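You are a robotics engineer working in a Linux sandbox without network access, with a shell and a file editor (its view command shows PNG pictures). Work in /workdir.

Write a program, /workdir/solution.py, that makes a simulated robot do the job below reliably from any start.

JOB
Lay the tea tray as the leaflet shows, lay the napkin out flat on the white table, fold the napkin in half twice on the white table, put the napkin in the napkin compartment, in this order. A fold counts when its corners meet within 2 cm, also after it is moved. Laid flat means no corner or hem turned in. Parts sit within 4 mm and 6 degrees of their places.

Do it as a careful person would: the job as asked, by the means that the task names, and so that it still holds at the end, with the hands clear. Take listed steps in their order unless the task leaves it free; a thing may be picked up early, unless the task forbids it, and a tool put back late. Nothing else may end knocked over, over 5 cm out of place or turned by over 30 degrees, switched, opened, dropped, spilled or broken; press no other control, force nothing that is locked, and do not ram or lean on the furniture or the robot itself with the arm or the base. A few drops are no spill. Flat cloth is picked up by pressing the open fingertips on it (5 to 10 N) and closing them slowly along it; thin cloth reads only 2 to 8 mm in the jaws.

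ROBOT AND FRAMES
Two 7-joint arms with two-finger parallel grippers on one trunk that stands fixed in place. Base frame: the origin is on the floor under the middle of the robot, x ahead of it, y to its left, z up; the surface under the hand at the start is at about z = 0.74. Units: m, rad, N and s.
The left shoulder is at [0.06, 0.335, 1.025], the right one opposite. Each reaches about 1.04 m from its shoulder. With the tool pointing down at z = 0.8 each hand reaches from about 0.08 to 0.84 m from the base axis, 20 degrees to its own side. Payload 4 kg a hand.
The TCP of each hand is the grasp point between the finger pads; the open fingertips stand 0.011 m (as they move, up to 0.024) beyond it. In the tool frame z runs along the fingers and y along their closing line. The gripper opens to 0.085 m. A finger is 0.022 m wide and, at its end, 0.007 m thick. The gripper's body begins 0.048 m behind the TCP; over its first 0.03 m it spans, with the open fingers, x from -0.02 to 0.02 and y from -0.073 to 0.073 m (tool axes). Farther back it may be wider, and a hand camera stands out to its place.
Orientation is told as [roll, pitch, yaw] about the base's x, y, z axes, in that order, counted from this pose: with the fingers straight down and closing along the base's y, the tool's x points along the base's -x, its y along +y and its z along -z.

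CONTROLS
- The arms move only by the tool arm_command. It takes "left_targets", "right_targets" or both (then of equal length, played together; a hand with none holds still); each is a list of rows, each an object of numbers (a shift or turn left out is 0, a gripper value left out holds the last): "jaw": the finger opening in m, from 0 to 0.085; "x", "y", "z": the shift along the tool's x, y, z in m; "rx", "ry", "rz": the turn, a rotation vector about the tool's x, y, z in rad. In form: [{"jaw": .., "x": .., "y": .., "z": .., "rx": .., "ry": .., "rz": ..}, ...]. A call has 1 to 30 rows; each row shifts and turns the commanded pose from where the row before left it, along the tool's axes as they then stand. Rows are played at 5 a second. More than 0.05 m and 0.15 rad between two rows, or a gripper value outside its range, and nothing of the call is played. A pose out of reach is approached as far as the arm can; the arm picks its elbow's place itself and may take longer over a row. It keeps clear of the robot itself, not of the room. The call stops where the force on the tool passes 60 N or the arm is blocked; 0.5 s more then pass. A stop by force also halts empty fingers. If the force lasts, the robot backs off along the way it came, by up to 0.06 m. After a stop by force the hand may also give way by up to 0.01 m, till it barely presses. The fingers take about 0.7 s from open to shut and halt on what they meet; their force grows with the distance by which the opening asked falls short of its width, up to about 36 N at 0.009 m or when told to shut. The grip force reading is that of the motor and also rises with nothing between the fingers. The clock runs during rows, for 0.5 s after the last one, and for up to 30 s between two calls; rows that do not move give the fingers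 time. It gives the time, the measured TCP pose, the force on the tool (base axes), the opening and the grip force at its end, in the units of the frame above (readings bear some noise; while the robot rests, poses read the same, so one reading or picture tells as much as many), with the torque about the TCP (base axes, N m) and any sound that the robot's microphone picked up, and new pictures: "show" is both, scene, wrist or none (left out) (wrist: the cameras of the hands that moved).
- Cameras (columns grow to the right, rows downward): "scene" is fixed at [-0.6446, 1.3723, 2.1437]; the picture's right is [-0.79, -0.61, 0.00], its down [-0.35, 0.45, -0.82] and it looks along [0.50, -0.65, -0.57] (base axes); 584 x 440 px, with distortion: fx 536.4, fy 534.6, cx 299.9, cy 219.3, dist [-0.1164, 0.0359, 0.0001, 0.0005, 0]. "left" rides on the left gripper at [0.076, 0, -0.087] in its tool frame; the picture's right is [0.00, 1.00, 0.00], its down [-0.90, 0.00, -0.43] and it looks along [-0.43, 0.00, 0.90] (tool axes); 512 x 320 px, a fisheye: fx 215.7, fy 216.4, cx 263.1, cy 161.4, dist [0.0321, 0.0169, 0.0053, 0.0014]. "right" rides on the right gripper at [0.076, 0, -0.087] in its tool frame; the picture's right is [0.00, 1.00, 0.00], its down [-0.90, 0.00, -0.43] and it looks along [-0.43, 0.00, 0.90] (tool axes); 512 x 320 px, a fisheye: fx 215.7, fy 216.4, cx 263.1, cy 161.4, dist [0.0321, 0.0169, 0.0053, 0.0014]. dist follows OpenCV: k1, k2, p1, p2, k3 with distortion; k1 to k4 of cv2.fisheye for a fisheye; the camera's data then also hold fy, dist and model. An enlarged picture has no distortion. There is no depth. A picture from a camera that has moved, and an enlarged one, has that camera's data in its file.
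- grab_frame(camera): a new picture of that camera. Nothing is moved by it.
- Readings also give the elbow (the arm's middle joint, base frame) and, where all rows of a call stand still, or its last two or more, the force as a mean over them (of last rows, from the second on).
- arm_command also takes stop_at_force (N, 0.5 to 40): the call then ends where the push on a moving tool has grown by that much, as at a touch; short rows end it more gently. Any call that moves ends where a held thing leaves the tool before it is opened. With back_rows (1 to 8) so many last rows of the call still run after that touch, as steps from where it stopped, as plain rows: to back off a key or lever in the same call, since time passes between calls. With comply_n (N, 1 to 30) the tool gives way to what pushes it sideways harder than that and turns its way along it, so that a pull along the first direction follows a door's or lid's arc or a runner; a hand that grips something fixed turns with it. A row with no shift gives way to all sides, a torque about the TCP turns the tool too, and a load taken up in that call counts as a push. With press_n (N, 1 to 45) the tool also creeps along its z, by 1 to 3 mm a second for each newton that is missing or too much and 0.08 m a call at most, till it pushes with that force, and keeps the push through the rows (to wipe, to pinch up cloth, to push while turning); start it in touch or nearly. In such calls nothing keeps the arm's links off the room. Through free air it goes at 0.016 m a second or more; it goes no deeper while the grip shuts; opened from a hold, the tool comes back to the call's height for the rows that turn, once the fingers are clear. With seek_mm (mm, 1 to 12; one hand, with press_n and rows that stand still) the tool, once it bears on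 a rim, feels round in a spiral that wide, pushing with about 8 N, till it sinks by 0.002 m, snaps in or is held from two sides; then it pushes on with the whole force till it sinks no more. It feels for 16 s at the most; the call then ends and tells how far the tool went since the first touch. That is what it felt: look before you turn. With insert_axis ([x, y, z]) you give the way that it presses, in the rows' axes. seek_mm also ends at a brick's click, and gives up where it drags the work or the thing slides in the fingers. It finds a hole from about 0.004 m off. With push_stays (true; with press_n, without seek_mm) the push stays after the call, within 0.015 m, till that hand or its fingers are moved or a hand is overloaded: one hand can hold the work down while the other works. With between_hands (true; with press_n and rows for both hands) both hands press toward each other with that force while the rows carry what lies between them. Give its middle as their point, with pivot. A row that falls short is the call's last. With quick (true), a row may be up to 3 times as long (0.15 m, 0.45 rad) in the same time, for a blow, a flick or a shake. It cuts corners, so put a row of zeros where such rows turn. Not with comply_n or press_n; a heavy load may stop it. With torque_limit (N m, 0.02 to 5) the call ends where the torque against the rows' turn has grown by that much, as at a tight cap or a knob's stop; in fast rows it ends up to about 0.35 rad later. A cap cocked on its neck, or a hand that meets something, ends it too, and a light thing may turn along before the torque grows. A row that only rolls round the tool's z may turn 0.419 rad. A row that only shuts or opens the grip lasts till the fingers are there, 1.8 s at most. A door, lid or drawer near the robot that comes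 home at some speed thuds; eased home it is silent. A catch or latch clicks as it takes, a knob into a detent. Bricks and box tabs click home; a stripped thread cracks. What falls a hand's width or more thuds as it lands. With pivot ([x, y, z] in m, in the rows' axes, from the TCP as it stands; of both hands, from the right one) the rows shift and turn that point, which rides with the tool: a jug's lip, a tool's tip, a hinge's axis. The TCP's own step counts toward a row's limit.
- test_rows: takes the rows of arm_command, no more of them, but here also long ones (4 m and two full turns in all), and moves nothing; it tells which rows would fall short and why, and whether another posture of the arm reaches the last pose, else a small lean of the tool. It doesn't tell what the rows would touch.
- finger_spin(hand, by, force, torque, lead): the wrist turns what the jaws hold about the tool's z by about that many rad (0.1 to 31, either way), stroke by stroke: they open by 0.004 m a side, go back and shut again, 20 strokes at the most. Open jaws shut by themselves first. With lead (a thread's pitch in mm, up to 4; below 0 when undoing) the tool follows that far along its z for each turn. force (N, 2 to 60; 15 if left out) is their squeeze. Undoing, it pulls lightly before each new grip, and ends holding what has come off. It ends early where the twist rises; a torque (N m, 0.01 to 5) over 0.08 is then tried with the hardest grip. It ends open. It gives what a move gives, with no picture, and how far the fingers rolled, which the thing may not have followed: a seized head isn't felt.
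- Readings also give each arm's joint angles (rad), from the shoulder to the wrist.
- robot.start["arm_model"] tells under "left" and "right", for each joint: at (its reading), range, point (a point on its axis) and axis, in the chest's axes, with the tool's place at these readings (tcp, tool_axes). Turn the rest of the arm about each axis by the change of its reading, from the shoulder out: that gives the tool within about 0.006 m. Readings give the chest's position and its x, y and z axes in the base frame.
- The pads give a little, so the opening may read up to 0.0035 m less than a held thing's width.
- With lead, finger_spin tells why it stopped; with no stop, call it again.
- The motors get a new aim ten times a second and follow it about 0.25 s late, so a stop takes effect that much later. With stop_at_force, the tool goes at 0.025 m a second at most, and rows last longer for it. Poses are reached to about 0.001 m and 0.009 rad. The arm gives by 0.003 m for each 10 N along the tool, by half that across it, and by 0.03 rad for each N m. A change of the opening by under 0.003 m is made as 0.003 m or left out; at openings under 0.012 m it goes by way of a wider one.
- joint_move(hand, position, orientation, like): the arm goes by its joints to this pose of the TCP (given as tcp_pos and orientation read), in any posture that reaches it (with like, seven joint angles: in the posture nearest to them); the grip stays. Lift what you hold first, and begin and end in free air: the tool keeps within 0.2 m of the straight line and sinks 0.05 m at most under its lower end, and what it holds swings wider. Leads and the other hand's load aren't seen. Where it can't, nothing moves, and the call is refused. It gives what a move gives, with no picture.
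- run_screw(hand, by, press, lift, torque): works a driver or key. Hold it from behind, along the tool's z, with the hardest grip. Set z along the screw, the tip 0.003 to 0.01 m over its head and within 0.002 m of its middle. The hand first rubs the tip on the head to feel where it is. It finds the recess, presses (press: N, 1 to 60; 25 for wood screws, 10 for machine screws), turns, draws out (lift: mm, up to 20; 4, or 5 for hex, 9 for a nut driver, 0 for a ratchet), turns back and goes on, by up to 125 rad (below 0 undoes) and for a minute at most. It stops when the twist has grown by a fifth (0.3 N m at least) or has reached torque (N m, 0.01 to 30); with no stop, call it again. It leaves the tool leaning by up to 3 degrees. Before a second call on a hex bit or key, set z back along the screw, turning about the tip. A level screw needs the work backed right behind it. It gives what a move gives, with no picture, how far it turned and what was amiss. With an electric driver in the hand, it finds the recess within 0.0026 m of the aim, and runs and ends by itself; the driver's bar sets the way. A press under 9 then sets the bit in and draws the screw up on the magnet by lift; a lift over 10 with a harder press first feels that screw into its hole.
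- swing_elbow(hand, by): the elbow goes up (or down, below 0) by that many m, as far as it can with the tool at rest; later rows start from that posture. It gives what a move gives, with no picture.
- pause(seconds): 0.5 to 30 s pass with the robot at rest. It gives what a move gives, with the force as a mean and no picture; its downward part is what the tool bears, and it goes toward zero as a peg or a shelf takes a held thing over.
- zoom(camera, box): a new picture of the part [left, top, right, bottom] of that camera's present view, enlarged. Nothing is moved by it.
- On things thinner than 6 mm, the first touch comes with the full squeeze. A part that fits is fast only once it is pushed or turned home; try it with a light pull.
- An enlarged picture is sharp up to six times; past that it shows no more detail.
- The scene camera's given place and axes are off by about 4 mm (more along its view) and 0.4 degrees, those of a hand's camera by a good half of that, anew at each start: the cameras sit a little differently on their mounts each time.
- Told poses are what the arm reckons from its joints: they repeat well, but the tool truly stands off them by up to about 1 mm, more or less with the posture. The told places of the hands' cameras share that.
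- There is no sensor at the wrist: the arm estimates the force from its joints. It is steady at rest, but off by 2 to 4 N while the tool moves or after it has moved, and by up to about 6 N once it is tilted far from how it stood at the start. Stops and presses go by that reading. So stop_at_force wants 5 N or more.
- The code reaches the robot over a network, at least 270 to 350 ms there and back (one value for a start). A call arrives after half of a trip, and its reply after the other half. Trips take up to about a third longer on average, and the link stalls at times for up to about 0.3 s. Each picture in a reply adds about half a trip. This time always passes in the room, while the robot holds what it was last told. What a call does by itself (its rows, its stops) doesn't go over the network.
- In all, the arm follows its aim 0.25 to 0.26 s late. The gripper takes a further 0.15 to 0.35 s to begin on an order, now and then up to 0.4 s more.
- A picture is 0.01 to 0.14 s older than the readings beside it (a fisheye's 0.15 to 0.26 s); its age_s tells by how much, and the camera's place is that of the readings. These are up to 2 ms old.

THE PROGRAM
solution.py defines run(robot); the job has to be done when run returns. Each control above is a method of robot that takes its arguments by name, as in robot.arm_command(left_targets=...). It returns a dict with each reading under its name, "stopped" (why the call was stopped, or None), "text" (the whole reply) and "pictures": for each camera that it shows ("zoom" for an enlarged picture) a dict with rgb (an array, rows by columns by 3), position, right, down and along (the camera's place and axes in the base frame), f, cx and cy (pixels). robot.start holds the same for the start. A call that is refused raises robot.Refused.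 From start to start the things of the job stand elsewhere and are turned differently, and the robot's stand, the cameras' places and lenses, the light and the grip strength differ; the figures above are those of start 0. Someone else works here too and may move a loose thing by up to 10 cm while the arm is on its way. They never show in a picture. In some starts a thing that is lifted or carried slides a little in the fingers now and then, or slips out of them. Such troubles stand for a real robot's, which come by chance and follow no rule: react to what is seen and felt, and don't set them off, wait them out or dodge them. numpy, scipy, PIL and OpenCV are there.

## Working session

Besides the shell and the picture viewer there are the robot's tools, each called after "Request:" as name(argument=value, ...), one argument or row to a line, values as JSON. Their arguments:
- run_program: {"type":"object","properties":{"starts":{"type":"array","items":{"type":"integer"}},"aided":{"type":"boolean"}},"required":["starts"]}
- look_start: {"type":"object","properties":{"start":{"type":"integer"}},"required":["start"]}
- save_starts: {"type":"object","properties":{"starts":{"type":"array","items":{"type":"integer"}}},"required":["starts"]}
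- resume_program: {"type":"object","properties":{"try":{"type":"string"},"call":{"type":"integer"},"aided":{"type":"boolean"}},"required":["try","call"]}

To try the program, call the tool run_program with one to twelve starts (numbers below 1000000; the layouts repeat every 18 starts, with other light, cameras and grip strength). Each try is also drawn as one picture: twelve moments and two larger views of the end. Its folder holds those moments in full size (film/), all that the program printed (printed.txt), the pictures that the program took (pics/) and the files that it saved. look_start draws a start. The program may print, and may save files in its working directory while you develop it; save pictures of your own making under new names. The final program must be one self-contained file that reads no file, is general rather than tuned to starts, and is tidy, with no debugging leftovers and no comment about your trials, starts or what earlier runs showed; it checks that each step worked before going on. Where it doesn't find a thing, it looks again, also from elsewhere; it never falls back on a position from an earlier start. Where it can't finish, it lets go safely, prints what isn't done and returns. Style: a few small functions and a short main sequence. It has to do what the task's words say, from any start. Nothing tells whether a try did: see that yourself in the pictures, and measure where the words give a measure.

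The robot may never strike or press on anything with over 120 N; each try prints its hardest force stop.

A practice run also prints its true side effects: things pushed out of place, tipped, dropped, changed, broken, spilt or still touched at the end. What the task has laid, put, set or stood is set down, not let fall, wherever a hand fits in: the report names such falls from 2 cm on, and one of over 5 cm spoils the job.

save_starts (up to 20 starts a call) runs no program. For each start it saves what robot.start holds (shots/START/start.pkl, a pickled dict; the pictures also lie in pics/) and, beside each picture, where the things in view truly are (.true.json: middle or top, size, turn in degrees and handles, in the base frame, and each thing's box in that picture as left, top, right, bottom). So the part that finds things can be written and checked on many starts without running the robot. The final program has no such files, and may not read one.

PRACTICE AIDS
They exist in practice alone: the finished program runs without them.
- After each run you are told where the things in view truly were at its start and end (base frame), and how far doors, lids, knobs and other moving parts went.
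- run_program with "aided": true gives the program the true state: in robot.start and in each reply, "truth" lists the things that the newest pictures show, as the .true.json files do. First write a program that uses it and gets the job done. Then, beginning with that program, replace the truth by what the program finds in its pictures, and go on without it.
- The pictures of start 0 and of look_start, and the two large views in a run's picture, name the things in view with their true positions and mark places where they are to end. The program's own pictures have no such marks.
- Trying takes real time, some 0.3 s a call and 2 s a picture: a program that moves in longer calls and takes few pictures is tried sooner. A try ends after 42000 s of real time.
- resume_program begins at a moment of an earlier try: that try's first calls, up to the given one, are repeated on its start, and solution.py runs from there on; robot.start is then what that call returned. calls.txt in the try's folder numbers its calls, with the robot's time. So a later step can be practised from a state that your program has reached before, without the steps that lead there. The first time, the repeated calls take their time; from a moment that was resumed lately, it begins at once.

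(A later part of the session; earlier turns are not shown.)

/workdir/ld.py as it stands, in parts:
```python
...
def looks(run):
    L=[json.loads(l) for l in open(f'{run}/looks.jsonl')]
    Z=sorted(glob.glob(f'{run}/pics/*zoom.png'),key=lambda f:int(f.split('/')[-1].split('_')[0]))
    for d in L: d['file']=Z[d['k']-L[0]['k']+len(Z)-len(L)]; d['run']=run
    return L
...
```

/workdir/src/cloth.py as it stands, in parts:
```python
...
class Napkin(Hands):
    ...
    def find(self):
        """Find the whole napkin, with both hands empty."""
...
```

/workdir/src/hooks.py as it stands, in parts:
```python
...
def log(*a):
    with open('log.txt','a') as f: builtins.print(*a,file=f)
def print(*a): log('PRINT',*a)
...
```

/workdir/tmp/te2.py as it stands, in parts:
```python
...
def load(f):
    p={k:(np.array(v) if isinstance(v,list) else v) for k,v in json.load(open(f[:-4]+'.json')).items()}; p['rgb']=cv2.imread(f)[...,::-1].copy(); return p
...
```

```bash
cd /workdir && python3 sm.py 071 f | grep -v "^   prepress" | cut -c1-112
```

```text
== 126
== 128
   pinched 1.9 1.6 tilt 0 0
   fold1 1.9 1.6 B-A [-11,-3,2] C-D [-5,-7,0] D [-377,45,18]
   fold1 1.6 1.6 B-A [-5,-4,12] C-D [2,-3,1] D [-328,32,3]
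   V19 0.50 over 3 139 PAIRS [[-5,-4,12],[2,-3,2]] top 19
   fold2 1.6 1.6 B-A [-14,-5,31] C-D [2,-3,1] D [0,0,2]
   fold2 1.6 1.9 B-A [-11,28,18] C-D [2,-2,1] D [1,6,2] A-D [10,-41,11] S 44
   let left 30.5 30.0 B-A [-11,26,-15] C-D [1,-2,1] D [-5,2,1] A-D [7,-25,20] S 33
   V20 0.26 over 9 5 SPREAD 33 x [6,-5,0,-1] y [-18,8,5,7] z [21,6,2,1] top 21
   CHECK [8.3,5.3,2.9,8.9] 
   STOPPED stopped in row 2 (left hand): the held thing left the tool; the commanded pose is now the measured on
   V21 0.26 over 6 5 SPREAD 35 x [3,-6,2,2] y [-17,7,4,6] z [17,-2,-7,-9] top 17
   stow 3.2 85.3 B-A [-18,19,15] C-D [1,1,1] D [0,0,19] A-D [14,-16,-11] S 30
   stow 3.2 4.3 B-A [-18,15,19] C-D [1,0,1] D [60,-8,188] A-D [13,-14,-15] S 30
   stow 3.5 4.9 B-A [-18,15,19] C-D [1,0,1] D [104,-469,34] A-D [13,-14,-15] S 30
   let left 30.5 0.0 B-A [-16,26,-10] C-D [1,1,0] D [101,-456,7] A-D [14,-21,13] S 32
   V22 0.25 over 7 4 SPREAD 33 x [12,-5,-4,-4] y [-18,9,4,3] z [19,10,8,7] top 26
   DONE real 2531
   PRINT The tray is laid and the folded napkin lies in its compartment.
   FIRST END real 2544
== 129
   pinched 2.0 2.0 tilt 0 1
   fold1 2.0 2.0 B-A [3,16,3] C-D [-13,13,7] D [-315,-9,16]
   fold1 2.0 2.0 B-A [3,17,12] C-D [13,7,15] D [-265,-17,1]
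   V29 0.49 over -2 149 PAIRS [[3,16,13],[12,7,15]] top 19
   fold2 2.0 2.0 B-A [-5,10,-10] C-D [12,8,15] D [0,0,1]
   fold2 2.0 2.0 B-A [-8,-6,-13] C-D [4,7,11] D [-3,1,1] A-D [14,-3,33] S 36
   let left 29.9 29.9 B-A [-1,-6,-2] C-D [6,10,11] D [-4,0,1] A-D [3,4,10] S 16
   V30 0.25 over 3 1 SPREAD 16 x [0,-1,3,-3] y [1,-5,7,-3] z [11,9,12,1] top 22
   CHECK [1.1,-0.5,2.2,6.3] 
   V31 0.25 over 5 3 SPREAD 19 x [-4,-1,0,5] y [-1,-5,9,-4] z [-6,-7,-6,-20] top 18
   V32 0.24 over 4 3 SPREAD 17 x [-4,-2,-1,7] y [-1,-5,8,-3] z [-14,-14,-13,-24] top 17
   V33 0.23 over 3 3 SPREAD 17 x [-5,-2,-2,8] y [-1,-5,8,-3] z [-20,-20,-20,-28] top 17
   PRINT Folding and stowing the napkin: the folded napkin would not slide to the table's edge
== 130
   pinched 2.0 2.0 tilt 0 0
   fold1 2.0 2.0 B-A [-16,18,11] C-D [-9,8,0] D [-370,29,19]
   fold1 2.0 2.0 B-A [2,9,18] C-D [4,5,0] D [-313,19,1]
   V16 0.50 over 1 143 PAIRS [[2,9,18],[3,5,0]] top 18
   fold2 2.4 2.0 B-A [-13,0,26] C-D [1,3,1] D [0,0,1]
   fold2 2.0 2.4 B-A [-10,25,10] C-D [1,3,1] D [0,8,1] A-D [12,-34,20] S 43
   let left 30.0 30.4 B-A [2,12,-19] C-D [2,4,0] D [0,8,1] A-D [0,-8,20] S 23
   V17 0.26 over 6 1 SPREAD 23 x [-1,1,1,-1] y [-8,4,4,0] z [21,2,1,1] top 21
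   CHECK [2.7,2.4,3.8,5.6] 
   V18 0.24 over -2 1 SPREAD 24 x [-9,2,2,5] y [-6,3,3,-1] z [1,-13,-14,-18] top 16
   STOPPED stopped in row 2 (left hand): the held thing left the tool; the commanded pose is now the measured on
   V19 0.23 over -7 1 SPREAD 22 x [-12,2,2,7] y [-5,3,3,-2] z [-13,-20,-22,-24] top 16
   STOPPED stopped in row 2 (left hand): the held thing left the tool; the commanded pose is now the measured on
   V20 0.21 over -17 2 SPREAD 24 x [-14,0,4,9] y [-5,3,3,-1] z [-24,-28,-29,-30] top 17
   PRINT Folding and stowing the napkin: the folded napkin would not slide to the table's edge
== 133
   pinched 1.9 1.9 tilt 0 0
   fold1 1.9 1.9 B-A [3,10,0] C-D [-8,0,-4] D [-348,-13,20]
   fold1 1.9 1.9 B-A [0,10,0] C-D [1,1,7] D [-311,-21,1]
   V14 0.50 over 3 143 PAIRS [[0,10,0],[0,1,7]] top 17
   fold2 1.9 1.9 B-A [-6,6,-5] C-D [-1,0,7] D [0,0,1]
   fold2 1.9 1.9 B-A [-8,-3,-8] C-D [1,1,8] D [-3,0,1] A-D [8,-10,32] S 34
   let left 30.1 30.1 B-A [0,-1,-3] C-D [1,1,7] D [-3,1,1] A-D [-1,-7,8] S 11
   V15 0.26 over 4 2 SPREAD 11 x [-1,-1,1,0] y [-3,-4,5,4] z [9,6,8,1] top 15
   CHECK [2.9,1.4,0.0,5.5] 
   V16 0.25 over 3 1 SPREAD 16 x [-5,-3,1,7] y [-4,-4,4,3] z [-7,-9,-12,-17] top 14
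   stow 3.2 85.1 B-A [1,-1,-2] C-D [-24,14,13] D [0,0,13] A-D [-28,9,12] S 32
   stow 3.2 9.9 B-A [2,1,-1] C-D [-24,11,17] D [61,-4,176] A-D [-29,5,14] S 33
   ELBOW gap 0.076 t 766.4
   stow 3.2 9.9 B-A [2,0,0] C-D [-23,12,17] D [102,-403,25] A-D [-28,6,13] S 31
   let left 30.4 0.0 B-A [1,3,-2] C-D [-17,8,16] D [92,-389,8] A-D [-18,1,18] S 25
   V17 0.25 over 2 3 SPREAD 26 x [-6,-5,-5,14] y [-2,0,6,-3] z [24,22,21,8] top 28
   DONE real 2246
   PRINT The tray is laid and the folded napkin lies in its compartment.
   FIRST END real 2345
== 134
== 136
== 137
   pinched 1.9 1.9 tilt 0 0
   fold1 1.9 1.9 B-A [-6,-11,0] C-D [-22,-7,-1] D [-384,142,21]
   fold1 1.9 1.9 B-A [3,-8,1] C-D [-2,-7,10] D [-325,129,1]
   V15 0.50 over 2 140 PAIRS [[2,-8,1],[-3,-7,9]] top 19
   fold2 2.4 1.9 B-A [3,-6,7] C-D [-9,-13,10] D [0,0,1]
   fold2 1.9 1.9 B-A [7,2,5] C-D [-8,-12,6] D [-4,0,1] A-D [2,-13,29] S 37
   let left 30.0 30.0 B-A [12,11,4] C-D [-9,-11,2] D [-5,0,1] A-D [-8,-9,3] S 19
   V16 0.25 over 4 3 SPREAD 19 x [-5,7,-6,3] y [-5,7,-7,5] z [4,8,3,1] top 20
   CHECK [1.1,0.3,1.7,8.5] 
   V17 0.24 over 4 2 SPREAD 19 x [-5,4,-5,6] y [-4,7,-6,5] z [-12,-2,-13,-14] top 19
   stow 3.2 85.3 B-A [16,11,5] C-D [-9,-7,-4] D [0,0,17] A-D [-13,-5,0] S 20
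   stow 3.2 3.2 B-A [15,9,7] C-D [-9,-7,-5] D [59,-6,182] A-D [-12,-5,-1] S 20
   ELBOW gap 0.088 t 693.5
   stow 3.2 3.5 B-A [16,10,7] C-D [-9,-7,-5] D [108,-552,29] A-D [-13,-5,-1] S 20
   let left 30.5 0.0 B-A [11,11,7] C-D [-6,-7,2] D [104,-544,7] A-D [-7,-5,2] S 18
   V18 0.25 over -1 4 SPREAD 19 x [-5,6,-4,2] y [-4,8,-6,1] z [8,15,8,7] top 31
   DONE real 2151
   PRINT The tray is laid and the folded napkin lies in its compartment.
   FIRST END real 2165
   pinched 1.9 1.9 tilt 0 0
   fold1 1.9 1.9 B-A [-16,-5,-1] C-D [1,-2,-4] D [-301,126,20]
   fold1 1.9 1.9 B-A [-3,-5,10] C-D [-1,-1,1] D [-247,115,6]
   V32 0.50 over 1 141 PAIRS [[-4,-5,9],[-1,-1,1]] top 19
   fold2 2.4 1.9 B-A [-15,-11,17] C-D [-2,-2,1] D [0,0,6]
   fold2 2.4 2.4 B-A [-8,11,14] C-D [-2,-1,1] D [1,6,7] A-D [7,-27,12] S 31
   let left 30.5 30.5 B-A [-1,19,-9] C-D [-2,-1,1] D [0,7,6] A-D [1,-19,10] S 21
   V33 0.25 over 7 1 SPREAD 21 x [1,0,-2,0] y [-14,5,4,5] z [16,7,7,6] top 17
   CHECK [6.8,2.1,2.6,9.1] 
   V34 0.24 over 1 0 SPREAD 23 x [-1,2,-2,1] y [-14,6,4,5] z [5,-6,-8,-8] top 17
   stow 4.1 85.3 B-A [-4,16,11] C-D [-2,-1,0] D [0,0,18] A-D [3,-14,-8] S 20
   stow 3.2 3.5 B-A [-3,13,15] C-D [-2,-1,0] D [60,-7,187] A-D [3,-13,-12] S 20
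   ELBOW gap 0.087 t 1064.7
   stow 3.5 3.5 B-A [-3,13,14] C-D [-3,-1,0] D [105,-557,34] A-D [2,-13,-12] S 19
   let left 29.7 0.0 B-A [-2,19,-9] C-D [-1,-1,0] D [102,-545,10] A-D [2,-20,10] S 22
   V35 0.25 over 7 -0 SPREAD 23 x [2,0,-1,0] y [-14,5,5,6] z [20,11,10,9] top 25
   DONE real 3801
== 139
   pinched 1.9 1.6 tilt 0 0
   fold1 1.9 1.6 B-A [-3,-2,0] C-D [-3,1,-1] D [-368,43,18]
   fold1 1.9 1.9 B-A [0,1,5] C-D [2,2,2] D [-310,34,1]
   V20 0.51 over 4 142 PAIRS [[0,1,5],[2,1,1]] top 18
   fold2 1.9 1.9 B-A [-2,-1,3] C-D [0,0,1] D [0,0,1]
   fold2 1.9 1.9 B-A [-1,1,0] C-D [0,1,3] D [-2,0,1] A-D [4,-10,30] S 32
   let left 30.1 30.1 B-A [1,4,-2] C-D [0,1,1] D [-4,-2,1] A-D [0,-1,3] S 5
   V21 0.26 over 8 0 SPREAD 5 x [0,1,0,0] y [-2,2,0,-1] z [4,2,2,1] top 18
   CHECK [5.3,1.6,2.1,2.4] 
   V22 0.24 over -3 1 SPREAD 12 x [-3,-2,-1,5] y [-3,3,0,-1] z [-14,-15,-18,-23] top 17
   STOPPED stopped in row 2 (left hand): the held thing left the tool; the commanded pose is now the measured on
   V23 0.20 over -16 0 SPREAD 15 x [-5,-4,1,8] y [-3,3,1,0] z [-35,-37,-38,-41] top 18
   STOPPED stopped in row 2 (left hand): the held thing left the tool; the commanded pose is now the measured on
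   V24 0.16 over -39 0 SPREAD 13 x [-5,-3,1,7] y [-4,2,2,-1] z [-55,-57,-56,-58] top 20
   PRINT Folding and stowing the napkin: the folded napkin would not slide to the table's edge
== 140
   pinched 2.0 2.0 tilt 0 0
   fold1 2.0 2.0 B-A [-14,-8,-1] C-D [-6,-16,-1] D [-378,118,20]
   fold1 2.0 2.0 B-A [-5,-8,17] C-D [-5,-11,2] D [-313,107,2]
   V24 0.51 over 2 146 PAIRS [[-5,-8,18],[-5,-12,1]] top 17
   fold2 2.0 2.0 B-A [-3,-6,8] C-D [-5,-12,0] D [0,0,3]
   fold2 2.0 2.4 B-A [4,2,4] C-D [-2,-7,-1] D [-1,4,3] A-D [-1,-15,23] S 30
   let left 30.0 30.4 B-A [7,7,-7] C-D [-2,-7,0] D [-3,3,1] A-D [-3,-5,7] S 12
   V25 0.26 over 5 4 SPREAD 12 x [-3,4,-2,0] y [-3,5,-5,3] z [8,1,1,1] top 19
   CHECK [2.6,2.2,0.2,4.5] 
   V26 0.26 over 5 3 SPREAD 16 x [-7,5,-1,3] y [-2,5,-5,3] z [2,-7,-8,-9] top 18
   stow 3.6 85.3 B-A [9,6,2] C-D [-3,-5,-3] D [0,0,20] A-D [-7,-2,2] S 12
   stow 3.2 8.8 B-A [9,6,3] C-D [-3,-4,-4] D [60,-7,188] A-D [-7,-2,1] S 12
   ELBOW gap 0.036 t 1018.1
   stow 3.2 8.8 B-A [9,6,4] C-D [-3,-4,-4] D [101,-555,34] A-D [-7,-2,1] S 13
   let left 30.4 0.0 B-A [9,7,-8] C-D [-1,-4,0] D [101,-541,7] A-D [-7,-4,8] S 14
   V27 0.25 over 5 4 SPREAD 14 x [-6,4,1,2] y [-3,4,-3,1] z [15,7,7,7] top 28
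   DONE real 3665
   PRINT The tray is laid and the folded napkin lies in its compartment.
   FIRST END real 3678
== 141
   pinched 3.1 1.9 tilt 0 0
   fold1 3.1 1.9 B-A [1,5,-1] C-D [-9,7,6] D [-348,-18,33]
   fold1 3.1 1.9 B-A [-1,3,-1] C-D [-3,1,2] D [-271,-26,1]
   V22 0.49 over -1 144 PAIRS [[-1,4,0],[-3,-1,2]] top 19
   fold2 1.9 1.9 B-A [-7,2,0] C-D [-6,-2,2] D [0,0,1]
   fold2 1.9 1.9 B-A [-7,0,-2] C-D [-6,-4,2] D [-1,1,1] A-D [0,-12,32] S 34
   let left 30.1 30.1 B-A [-3,2,0] C-D [-7,-3,2] D [-1,1,1] A-D [-5,-1,6] S 10
   V23 0.25 over 3 2 SPREAD 10 x [0,-3,-2,5] y [0,2,-2,1] z [7,7,3,1] top 23
   CHECK [4.3,0.3,5.5,4.2] 
   STOPPED stopped in row 2 (left hand): the held thing left the tool; the commanded pose is now the measured on
   V24 0.24 over -0 1 SPREAD 12 x [-4,-3,0,7] y [-1,2,-2,2] z [-3,-4,-7,-6] top 22
   V25 0.23 over -6 2 SPREAD 14 x [-5,-3,0,8] y [-2,2,-2,2] z [-10,-11,-14,-11] top 22
   V26 0.21 over -12 2 SPREAD 15 x [-6,-4,1,8] y [-2,2,-2,3] z [-23,-23,-24,-19] top 22
   PRINT Folding and stowing the napkin: the folded napkin would not slide to the table's edge
== 143
   pinched 2.0 2.0 tilt 0 0
   fold1 2.0 2.0 B-A [-2,12,-1] C-D [-15,2,3] D [-367,30,18]
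   fold1 2.0 2.0 B-A [0,10,7] C-D [5,-2,13] D [-318,19,1]
   V49 0.50 over 2 144 PAIRS [[0,10,7],[4,-2,13]] top 20
   fold2 2.0 2.0 B-A [2,2,-3] C-D [3,-3,12] D [0,0,1]
   fold2 2.0 2.0 B-A [1,-3,-6] C-D [4,-4,13] D [0,6,1] A-D [1,-15,32] S 35
   let left 30.0 30.0 B-A [4,0,-1] C-D [3,-2,9] D [0,6,1] A-D [-8,-10,8] S 15
   V50 0.26 over 7 3 SPREAD 15 x [-6,-2,5,2] y [-5,-5,4,6] z [9,8,10,1] top 17
   CHECK [8.3,4.1,-0.0,10.2] 
   V51 0.25 over 2 2 SPREAD 21 x [-8,-2,2,8] y [-6,-5,4,6] z [-8,-8,-4,-17] top 18
   stow 3.1 85.1 B-A [8,1,-1] C-D [-14,13,12] D [0,0,8] A-D [-31,3,8] S 32
   stow 3.1 10.4 B-A [8,1,-1] C-D [-13,10,14] D [60,-5,175] A-D [-31,1,9] S 32
   ELBOW gap 0.059 t 1181.9
   stow 3.6 10.4 B-A [8,1,-1] C-D [-14,10,14] D [107,-457,20] A-D [-31,1,9] S 32
   let left 30.5 0.0 B-A [8,3,-3] C-D [-13,9,13] D [105,-445,6] A-D [-30,-3,11] S 32
   V52 0.25 over 4 4 SPREAD 32 x [-14,-6,3,16] y [-5,-2,8,-2] z [16,14,19,6] top 29
   DONE real 4007
   PRINT The tray is laid and the folded napkin lies in its compartment.
   FIRST END real 4020
```

```bash
cd /workdir && cat > tmp/s4.py <<'E'
import sys,json,glob,re,numpy as np
# corners just before each left face grip (x from the true edge, y from the outermost corner, z), and the outcome
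for run in sys.argv[2:]:
  for d in sorted(glob.glob(f'runs/{run}_start*')):
    L=[json.loads(l) for l in open(d+'/looks.jsonl')]
    txt=open(d+'/log.txt').read().split('\n')
    trs=[l for l in txt if l.startswith('   tr ')]
    kind=sys.argv[1]; firsts=[l for k,l in enumerate(trs) if l.split()[1]==kind and (k==0 or trs[k-1].split()[1]!=kind)]
    t=json.load(open(glob.glob(d+'/pics/*scene.true.json')[0])) if glob.glob(d+'/pics/*scene.true.json') else None
    start=int(d.split('start')[1])%18
    edge={0:.245,14:.245,7:.295,11:.295,10:.295,17:.295,3:.395}.get(start)
    if edge is None:
        m=[json.load(open(f)) for f in glob.glob(f'shots/{start}/pics/*scene*.true.json')]
        m=m[0]; m=m if isinstance(m,list) else m.get('things',m)
        edge=[o for o in m if o['name']=='white table'][0]['top'][0]-0.35
    n=0; prev=None
    for l in L:
        ok=l['stage']==kind and l['half']==0.06 and l['hand']=='left'
        if ok and not prev and l['napkin'] and n<len(firsts):
            c=np.array(l['napkin']['own_corners'])[l['order']]
            c=c if kind=='stow' else c[:2]
            y0=c[:,1].max() if kind=='stow' else c[:,1].min()
            f=re.sub(r' +',' ',firsts[n]).replace(', ',','); n+=1
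            print(run,d[-3:],'x',np.round(1000*(c[:,0]-edge)).astype(int).tolist(),'y',np.round(1000*(c[:,1]-y0)).astype(int).tolist(),'z',np.round(1000*(c[:,2]-.74)).astype(int).tolist(),'->',f[f.find('jaws')+5:][:70 if kind=='stow' else 28])
        prev=ok
E
python3 tmp/s4.py stow 069 071 | sed 's/, /,/g'; python3 tmp/s4.py fold2 069 071 | sed 's/, /,/g'
```

```text
069 108 x [-21,-16,-19,-19] y [-2,-3,0,-2] z [-2,-3,-5,-10] -> 3.2 85.3 B-A [5,-1,-3] C-D [3,2,3] D [0,0,20] A-D [-4,2,5] S 7
069 108 x [-22,-5,-18,-13] y [-10,-15,-2,0] z [6,8,3,-7] -> 2.9 85.3 B-A [16,-4,-9] C-D [-3,2,4] D [0,0,16] A-D [-9,-1,2] S 19
069 109 x [-22,-18,-21,-22] y [-5,0,-3,0] z [-1,0,-2,-3] -> 2.9 85.2 B-A [6,3,0] C-D [-1,0,1] D [0,0,16] A-D [-2,2,6] S 9
069 113 x [-22,-16,-17,-17] y [-5,0,-8,-4] z [1,-5,-12,-13] -> 3.3 85.2 B-A [6,3,1] C-D [-2,4,5] D [0,0,9] A-D [-5,6,9] S 13
069 114 x [-20,-16,-13,-16] y [-4,-9,0,-2] z [4,0,-6,-11] -> 3.1 85.3 B-A [5,0,-2] C-D [2,4,4] D [0,0,16] A-D [-7,0,4] S 10
069 114 x [-22,-18,-14,-13] y [-9,-8,0,-2] z [1,-1,-8,-13] -> 3.1 84.9 B-A [3,0,-2] C-D [-1,4,6] D [0,0,15] A-D [-7,1,6] S 9
069 114 x [-14,-10,-20,-21] y [-1,0,-1,-6] z [-2,3,-5,-5] -> 2.5 85.3 B-A [-25,-2,-6] C-D [-5,8,10] D [0,0,-4] A-D [26,17,24] S 39
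069 117 x [-19,-15,-20,-17] y [-2,-3,0,0] z [3,0,-4,-11] -> 3.2 85.3 B-A [5,0,-2] C-D [0,2,2] D [0,0,21] A-D [-3,2,5] S 6
069 117 x [-22,-15,-18,-14] y [-9,-1,-2,0] z [3,5,5,-4] -> 2.9 85.3 B-A [10,7,4] C-D [-4,-13,36] D [0,0,-16] A-D [-8,-17,35] S 40
069 118 x [-24,-22,-20,-14] y [-12,-24,-3,0] z [0,1,-5,-13] -> 2.9 85.3 B-A [2,-14,-17] C-D [-1,0,1] D [0,0,23] A-D [-6,-2,0] S 24
069 120 x [-25,-18,-16,-12] y [-13,0,-8,-1] z [4,-2,-2,-5] -> 2.7 85.1 B-A [13,10,8] C-D [-4,-2,1] D [0,0,18] A-D [-19,-8,-2] S 21
069 120 x [-15,-14,-20,5] y [-9,-1,-2,0] z [6,7,-8,1] -> 2.7 85.1 B-A [3,6,5] C-D [-27,-13,16] D [0,0,1] A-D [-20,-15,14] S 34
069 122 x [-8,-23,-25,-19] y [-67,-17,-8,0] z [1,10,-1,-13] -> 2.4 84.8 B-A [1,55,29] C-D [-3,-3,-2] D [0,0,22]
069 123 x [-16,-17,-20,-19] y [0,-5,0,-16] z [2,1,-8,-13] -> 2.9 85.1 B-A [0,3,1] C-D [10,15,16] D [0,0,6] A-D [3,8,11] S 24
069 124 x [-19,-14,-19,-20] y [-5,0,-9,-3] z [3,0,1,-8] -> 3.2 85.2 B-A [4,-16,-20] C-D [4,-1,-3] D [0,0,11] A-D [4,13,15] S 26
069 124 x [-21,-19,-20,-12] y [-6,-8,0,-3] z [-1,-3,-4,-12] -> 3.2 85.2 B-A [3,0,-1] C-D [-6,4,6] D [0,0,10] A-D [-9,1,5] S 10
071 128 x [-17,-25,-18,-18] y [-24,0,-3,-1] z [17,-2,-7,-9] -> 3.2 85.3 B-A [-18,19,15] C-D [1,1,1] D [0,0,19] A-D [14,-16,-11] S 30
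071 133 x [-25,-23,-20,-14] y [-8,-8,0,-1] z [-7,-9,-12,-17] -> 3.2 85.1 B-A [1,-1,-2] C-D [-24,14,13] D [0,0,13] A-D [-28,9,12] S 32
071 137 x [-27,-19,-27,-17] y [-11,0,-13,-2] z [-12,-2,-13,-14] -> 3.2 85.3 B-A [16,11,5] C-D [-9,-7,-4] D [0,0,17] A-D [-13,-5,0] S 20
071 137 x [-21,-19,-22,-20] y [-20,0,-2,-1] z [5,-6,-8,-8] -> 4.1 85.3 B-A [-4,16,11] C-D [-2,-1,0] D [0,0,18] A-D [3,-14,-8] S 20
071 140 x [-27,-16,-21,-18] y [-7,0,-10,-2] z [2,-7,-8,-9] -> 3.6 85.3 B-A [9,6,2] C-D [-3,-5,-3] D [0,0,20] A-D [-7,-2,2] S 12
071 143 x [-30,-24,-21,-15] y [-12,-11,-2,0] z [-8,-8,-4,-17] -> 3.1 85.1 B-A [8,1,-1] C-D [-14,13,12] D [0,0,8] A-D [-31,3,8] S 32
069 108 x [-22,-19] y [0,9] z [-4,1] -> 2.0 2.0 B-A [3,5,-6] C-D [3,
069 108 x [-22,-19] y [0,10] z [-11,-6] -> 2.0 1.7 B-A [18,-1,-4] C-D [
069 109 x [-22,-22] y [2,0] z [-9,-2] -> 1.9 1.9 B-A [0,-2,3] C-D [0,
069 113 x [-14,-19] y [1,0] z [-12,4] -> 2.1 2.1 B-A [1,-2,3] C-D [0,
069 114 x [-18,-16] y [0,17] z [-5,-1] -> 1.9 1.9 B-A [4,10,-12] C-D [
069 114 x [-23,-22] y [0,10] z [-4,-1] -> 1.9 1.9 B-A [0,3,-3] C-D [4,
069 114 x [-23,-22] y [0,4] z [-3,-2] -> 1.9 1.9 B-A [2,1,-2] C-D [1,
069 117 x [-23,-18] y [0,8] z [-4,12] -> 2.5 2.2 B-A [4,2,-1] C-D [1,
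069 117 x [-23,-24] y [7,0] z [-4,0] -> 2.2 2.2 B-A [-1,-5,6] C-D [0
069 118 x [-17,-21] y [0,3] z [-8,2] -> 2.3 2.1 B-A [-1,11,-11] C-D 
069 119 x [-20,-20] y [0,2] z [-5,1] -> 2.4 2.0 B-A [5,9,-12] C-D [0
069 120 x [-17,-19] y [10,0] z [-13,-7] -> 1.9 1.9 B-A [1,-7,9] C-D [-5
069 120 x [-18,-21] y [1,0] z [-3,-4] -> 1.9 1.9 B-A [-4,-1,4] C-D [-
069 122 x [-23,-23] y [2,0] z [-5,-1] -> 8.8 2.0 B-A [-1,-6,6] C-D [-
069 123 x [-21,-20] y [0,12] z [-1,0] -> 2.0 2.0 B-A [-5,7,-7] C-D [8
069 124 x [-23,-25] y [3,0] z [-8,1] -> 2.4 2.0 B-A [0,-2,3] C-D [3,
069 124 x [-24,-21] y [0,11] z [-6,4] -> 2.4 2.0 B-A [0,2,-2] C-D [1,
071 128 x [-14,-19] y [4,0] z [-18,-6] -> 1.6 1.6 B-A [-14,-5,31] C-D 
071 129 x [-13,-11] y [0,16] z [-8,5] -> 2.0 2.0 B-A [-5,10,-10] C-D 
071 130 x [-22,-20] y [0,9] z [-13,5] -> 2.4 2.0 B-A [-13,0,26] C-D [
071 133 x [-16,-16] y [0,10] z [-4,-4] -> 1.9 1.9 B-A [-6,6,-5] C-D [-
071 137 x [-22,-20] y [8,0] z [1,2] -> 2.4 1.9 B-A [3,-6,7] C-D [-9
071 137 x [13,17] y [0,3] z [99,105] -> 2.4 1.9 B-A [-15,-11,17] C-D
071 139 x [-23,-23] y [0,1] z [-7,-2] -> 1.9 1.9 B-A [-2,-1,3] C-D [0
071 140 x [-18,-22] y [8,0] z [-11,6] -> 2.0 2.0 B-A [-3,-6,8] C-D [-
071 141 x [-18,-19] y [0,4] z [-9,-9] -> 1.9 1.9 B-A [-7,2,0] C-D [-6
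071 143 x [-19,-19] y [0,10] z [-10,-3] -> 2.0 2.0 B-A [2,2,-3] C-D [3,
```

```bash
cd /workdir && head -14 runs/071_start136/log.txt | cut -c1-230; grep -n "" runs/071_start136/calls.txt | awk -F: '$1>=128 && $1<=150' | cut -c1-170; echo; grep -h "ELBOW\|swing" runs/069_start*/log.txt | cut -c1-80 | head -20; echo; grep -h -B1 -A1 "ELBOW" runs/071_start140/log.txt | cut -c1-120; grep "TRAY" runs/071_start133/log.txt; grep -h prepress runs/071_start*/log.txt | tr '\n' ' ' | sed 's/ *prepress Fz//g'
```

```text
  settle right [-0.782, 0.588, -1.471, 1.52, 0.585, 1.559, 2.459]
  settle left [-0.016, 0.546, -0.663, 1.3, 0.33, 1.403, 2.51]
PRINT Laying the coaster: the coaster has been moved
  STOPPED stopped in row 23 (right hand): the force on the tool changed by as much as was asked; the commanded pose now 
  STOPPED stopped in row 22 (right hand): the force on the tool changed by as much as was asked; the commanded pose now 
  STOPPED stopped in row 19 (right hand): the force on the tool changed by as much as was asked; the commanded pose now 
  STOPPED stopped in row 21 (right hand): the force on the tool changed by as much as was asked; the commanded pose now 
  STOPPED stopped in row 22 (right hand): the force on the tool changed by as much as was asked; the commanded pose now 
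  ELBOW gap 0.091 t 261.2
  swing [0.21, -0.53, 1.36] -> [0.22, -0.37, 1.41]
  REACH t 279.9 right row 7 (row 7: joint 1, 7 at its end (1 is at the shoulder); short by 0.002 m and 0.14 rad) [3.06, -1.079, 1.983, 1.651, 1.065, 1.161, -3.06]
  ELBOW gap 0.029 t 283.2
  STOPPED stopped in row 13 (right hand): the arm was blocked (upper arm on something outside); the commanded pose is no
  swing [0.32, -0.59, 1.23] -> [0.24, -0.48, 1.37]
128:128 277.7 s arm_command
129:129 279.9 s arm_command
130:130 283.2 s arm_command
131:131 285.4 s swing_elbow
132:132 287.7 s arm_command
133:133 290.6 s swing_elbow
134:134 295.7 s arm_command
135:135 297.1 s swing_elbow
136:136 298.7 s arm_command
137:137 300.2 s arm_command
138:138 302.4 s arm_command
139:139 302.7 s zoom
140:140 305.8 s arm_command
141:141 306.1 s zoom
142:142 309.3 s arm_command
143:143 309.7 s zoom
144:144 312.1 s arm_command
145:145 312.5 s zoom
146:146 314.9 s swing_elbow
147:147 318.2 s arm_command
148:148 320.2 s arm_command
149:149 327.2 s arm_command
150:150 329.4 s arm_command

  swing [-0.05, -0.4, 1.42] -> [-0.04, -0.37, 1.43]
  ELBOW gap 0.065 t 743.4
  swing [0.25, -0.55, 1.32] -> [0.21, -0.39, 1.41]
  swing [0.32, -0.48, 1.32] -> [0.31, -0.37, 1.36]
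  ELBOW gap 0.108 t 1201.1
  swing [0.23, -0.51, 1.36] -> [0.2, -0.38, 1.42]
  swing [0.32, -0.48, 1.32] -> [0.31, -0.35, 1.36]
  swing [0.31, -0.47, 1.33] -> [0.3, -0.41, 1.36]
  swing [0.34, -0.45, 1.32] -> [0.35, -0.37, 1.33]
  ELBOW gap 0.039 t 1350.5
  swing [0.27, -0.58, 1.29] -> [0.2, -0.38, 1.42]
  swing [0.32, -0.47, 1.32] -> [0.31, -0.4, 1.36]
  swing [0.28, -0.43, 1.37] -> [0.27, -0.36, 1.39]
  swing [0.33, -0.42, 1.33] -> [0.33, -0.39, 1.34]
  ELBOW gap 0.112 t 1142.9
  swing [0.3, -0.51, 1.32] -> [0.27, -0.33, 1.39]
  swing [0.28, -0.46, 1.36] -> [0.28, -0.39, 1.38]
  swing [0.33, -0.44, 1.33] -> [0.33, -0.38, 1.34]
  ELBOW gap 0.104 t 685.2
  swing [0.34, -0.52, 1.28] -> [0.31, -0.4, 1.36]

   tr stow      jaws 3.2 8.8 B-A [9, 6, 3] C-D [-3, -4, -4] D [60, -7, 188] A-D [-7, -2, 1] S 12
  ELBOW gap 0.036 t 1018.1
   tr stow      jaws 3.2 8.8 B-A [9, 6, 4] C-D [-3, -5, -4] D [200, -553, 188] A-D [-7, -3, 1] S 13
TRAY off 1.2 2.0 1.2 1.1 1.7 1.1 real 380
TRAY off 2.6 2.1 2.1 2.0 0.4 2.6 real 2346
TRAY off 2.6 2.1 2.1 2.0 0.4 2.6 real 4059
 [0.9, -0.1] [0.5, 0.6] [1.2, 0.7] [-0.2, 2.6] [1.8, 3.4] [2.6, 2.2] [2.6, -0.1] [4.0, -1.2] [0.2, 3.6] [-0.1, 0.1] 
```

```bash
cd /workdir && ls runs/071_start133 runs/071_start133/film | tr '\n' ' '; ls runs/071_start133/pics | tail -5; grep -n "DO stow" -A16 runs/071_start133/log.txt | cut -c1-110 | head -5; python3 - <<'E'
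import glob,json
fs=sorted(glob.glob('runs/071_start133/pics/*.png'),key=lambda p:int(p.split('/')[-1].split('_')[0]))
L=[json.loads(l) for l in open('runs/071_start133/looks.jsonl')]
Z=[f for f in fs if 'zoom' in f]
for l,z in zip(L,Z):
    if l['stage'] in('stow','bitestow') or (l['hand']=='right' and l['k']>45 and l['k']<85): print(l['k'],z[-12:],l['stage'],l['hand'],l['half'],[round(v,3) for v in l['centre']])
E
```

```text
runs/071_start133: calls.txt film film.png log.txt looks.jsonl pics printed.txt solution.py v00.png v01.png v02.png v03.png v04.png v05.png v06.png v07.png v08.png v09.png v10.png v11.png v12.png v13.png v14.png v15.png v16.png v17.png v18.png v19.png v20.png v21.png v22.png v23.png v24.png v25.png v26.png v27.png v28.png v29.png v30.png v31.png v32.png v33.png v34.png v35.png v36.png  runs/071_start133/film: 00_0s.png 01_42s.png 02_95s.png 03_137s.png 04_193s.png 05_309s.png 06_438s.png 07_674s.png 08_793s.png 09_881s.png 10_1090s.png 11_1205s.png 553_zoom.png
560_zoom.json
560_zoom.png
570_scene.json
570_scene.png
75:DO stow real 1802
76-   corner seen; true at [[-2, -7], [-2, -8], [0, 1], [-1, 0]]
77-VIEW 16 t 734.0 area 0.25 sides [139, 137, 137, 131] misfit [8, 6] over 3 1 SPREAD 16 x [-5, -3, 1, 7] y [-
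78-   corner seen; true at [[-1, -7], [1, -7], [4, 1], [10, 0]]
79-   tr stow      jaws 3.2 85.1 B-A [1, -1, -2] C-D [-24, 14, 13] D [0, 0, 13] A-D [-28, 9, 12] S 32
46 194_zoom.png  right 0.19 [0.46, 0.239, 0.742]
47 196_zoom.png  right 0.19 [0.46, 0.239, 0.742]
83 367_zoom.png  right 0.26 [0.505, -0.081, 0.756]
84 372_zoom.png stow left 0.13 [0.339, 0.322, 0.745]
85 374_zoom.png stow left 0.06 [0.283, 0.386, 0.742]
86 378_zoom.png bitestow left 0.04 [0.285, 0.363, 0.745]
87 381_zoom.png stow right 0.06 [0.268, 0.254, 0.742]
88 403_zoom.png stow right 0.13 [0.445, -0.08, 0.751]
```

```bash
cd /workdir && ls && wc -l src/*.py && cat mk.sh
```

```text
__pycache__
jaw.py
kin.py
ld.py
lg.sh
lg2.sh
lib.py
meas.py
mk.sh
mk1.py
mock.py
mont.py
pics
runs
seq.py
shots
show.sh
sm.py
solution.py
src
src_ctx10
src_ctx11
src_ctx12
src_ctx4
src_ctx5
src_ctx6
src_ctx7
src_ctx8
src_ctx9
start0
tmp
tools_mont.py
   178 src/base.py
    76 src/base0.py
   449 src/cloth.py
   377 src/core.py
   131 src/dev.py
    29 src/e1.py
    18 src/e10.py
    17 src/e11.py
    17 src/e12.py
    13 src/e13.py
     9 src/e14.py
    20 src/e15.py
    13 src/e16.py
    20 src/e17.py
    29 src/e2.py
    24 src/e3.py
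    28 src/e4.py
    38 src/e5.py
    27 src/e6.py
    18 src/e7.py
    19 src/e8.py
    13 src/e9.py
    12 src/f1.py
    26 src/f2.py
    30 src/f3.py
    22 src/f4.py
    28 src/f5.py
    16 src/f6.py
   178 src/fold.py
    38 src/g1.py
    14 src/g2.py
    11 src/g3.py
    27 src/g4.py
    12 src/g5.py
    17 src/h1.py
   142 src/hooks.py
    39 src/k1.py
    36 src/k2.py
    31 src/k3.py
    17 src/m1.py
    40 src/m2.py
    25 src/m3.py
    17 src/m4.py
    15 src/m5.py
    28 src/m6.py
    27 src/m7.py
    45 src/main.py
    23 src/s1.py
    24 src/t1.py
   302 src/tray.py
     7 src/ys.py
  2812 total
#!/bin/bash
cd /workdir; rm -rf tmp/var; mkdir -p tmp/var; chmod 777 tmp/var
cat $(for f in core "$@"; do echo src/$f.py; done) > solution.py; python3 -m py_compile solution.py; date
```

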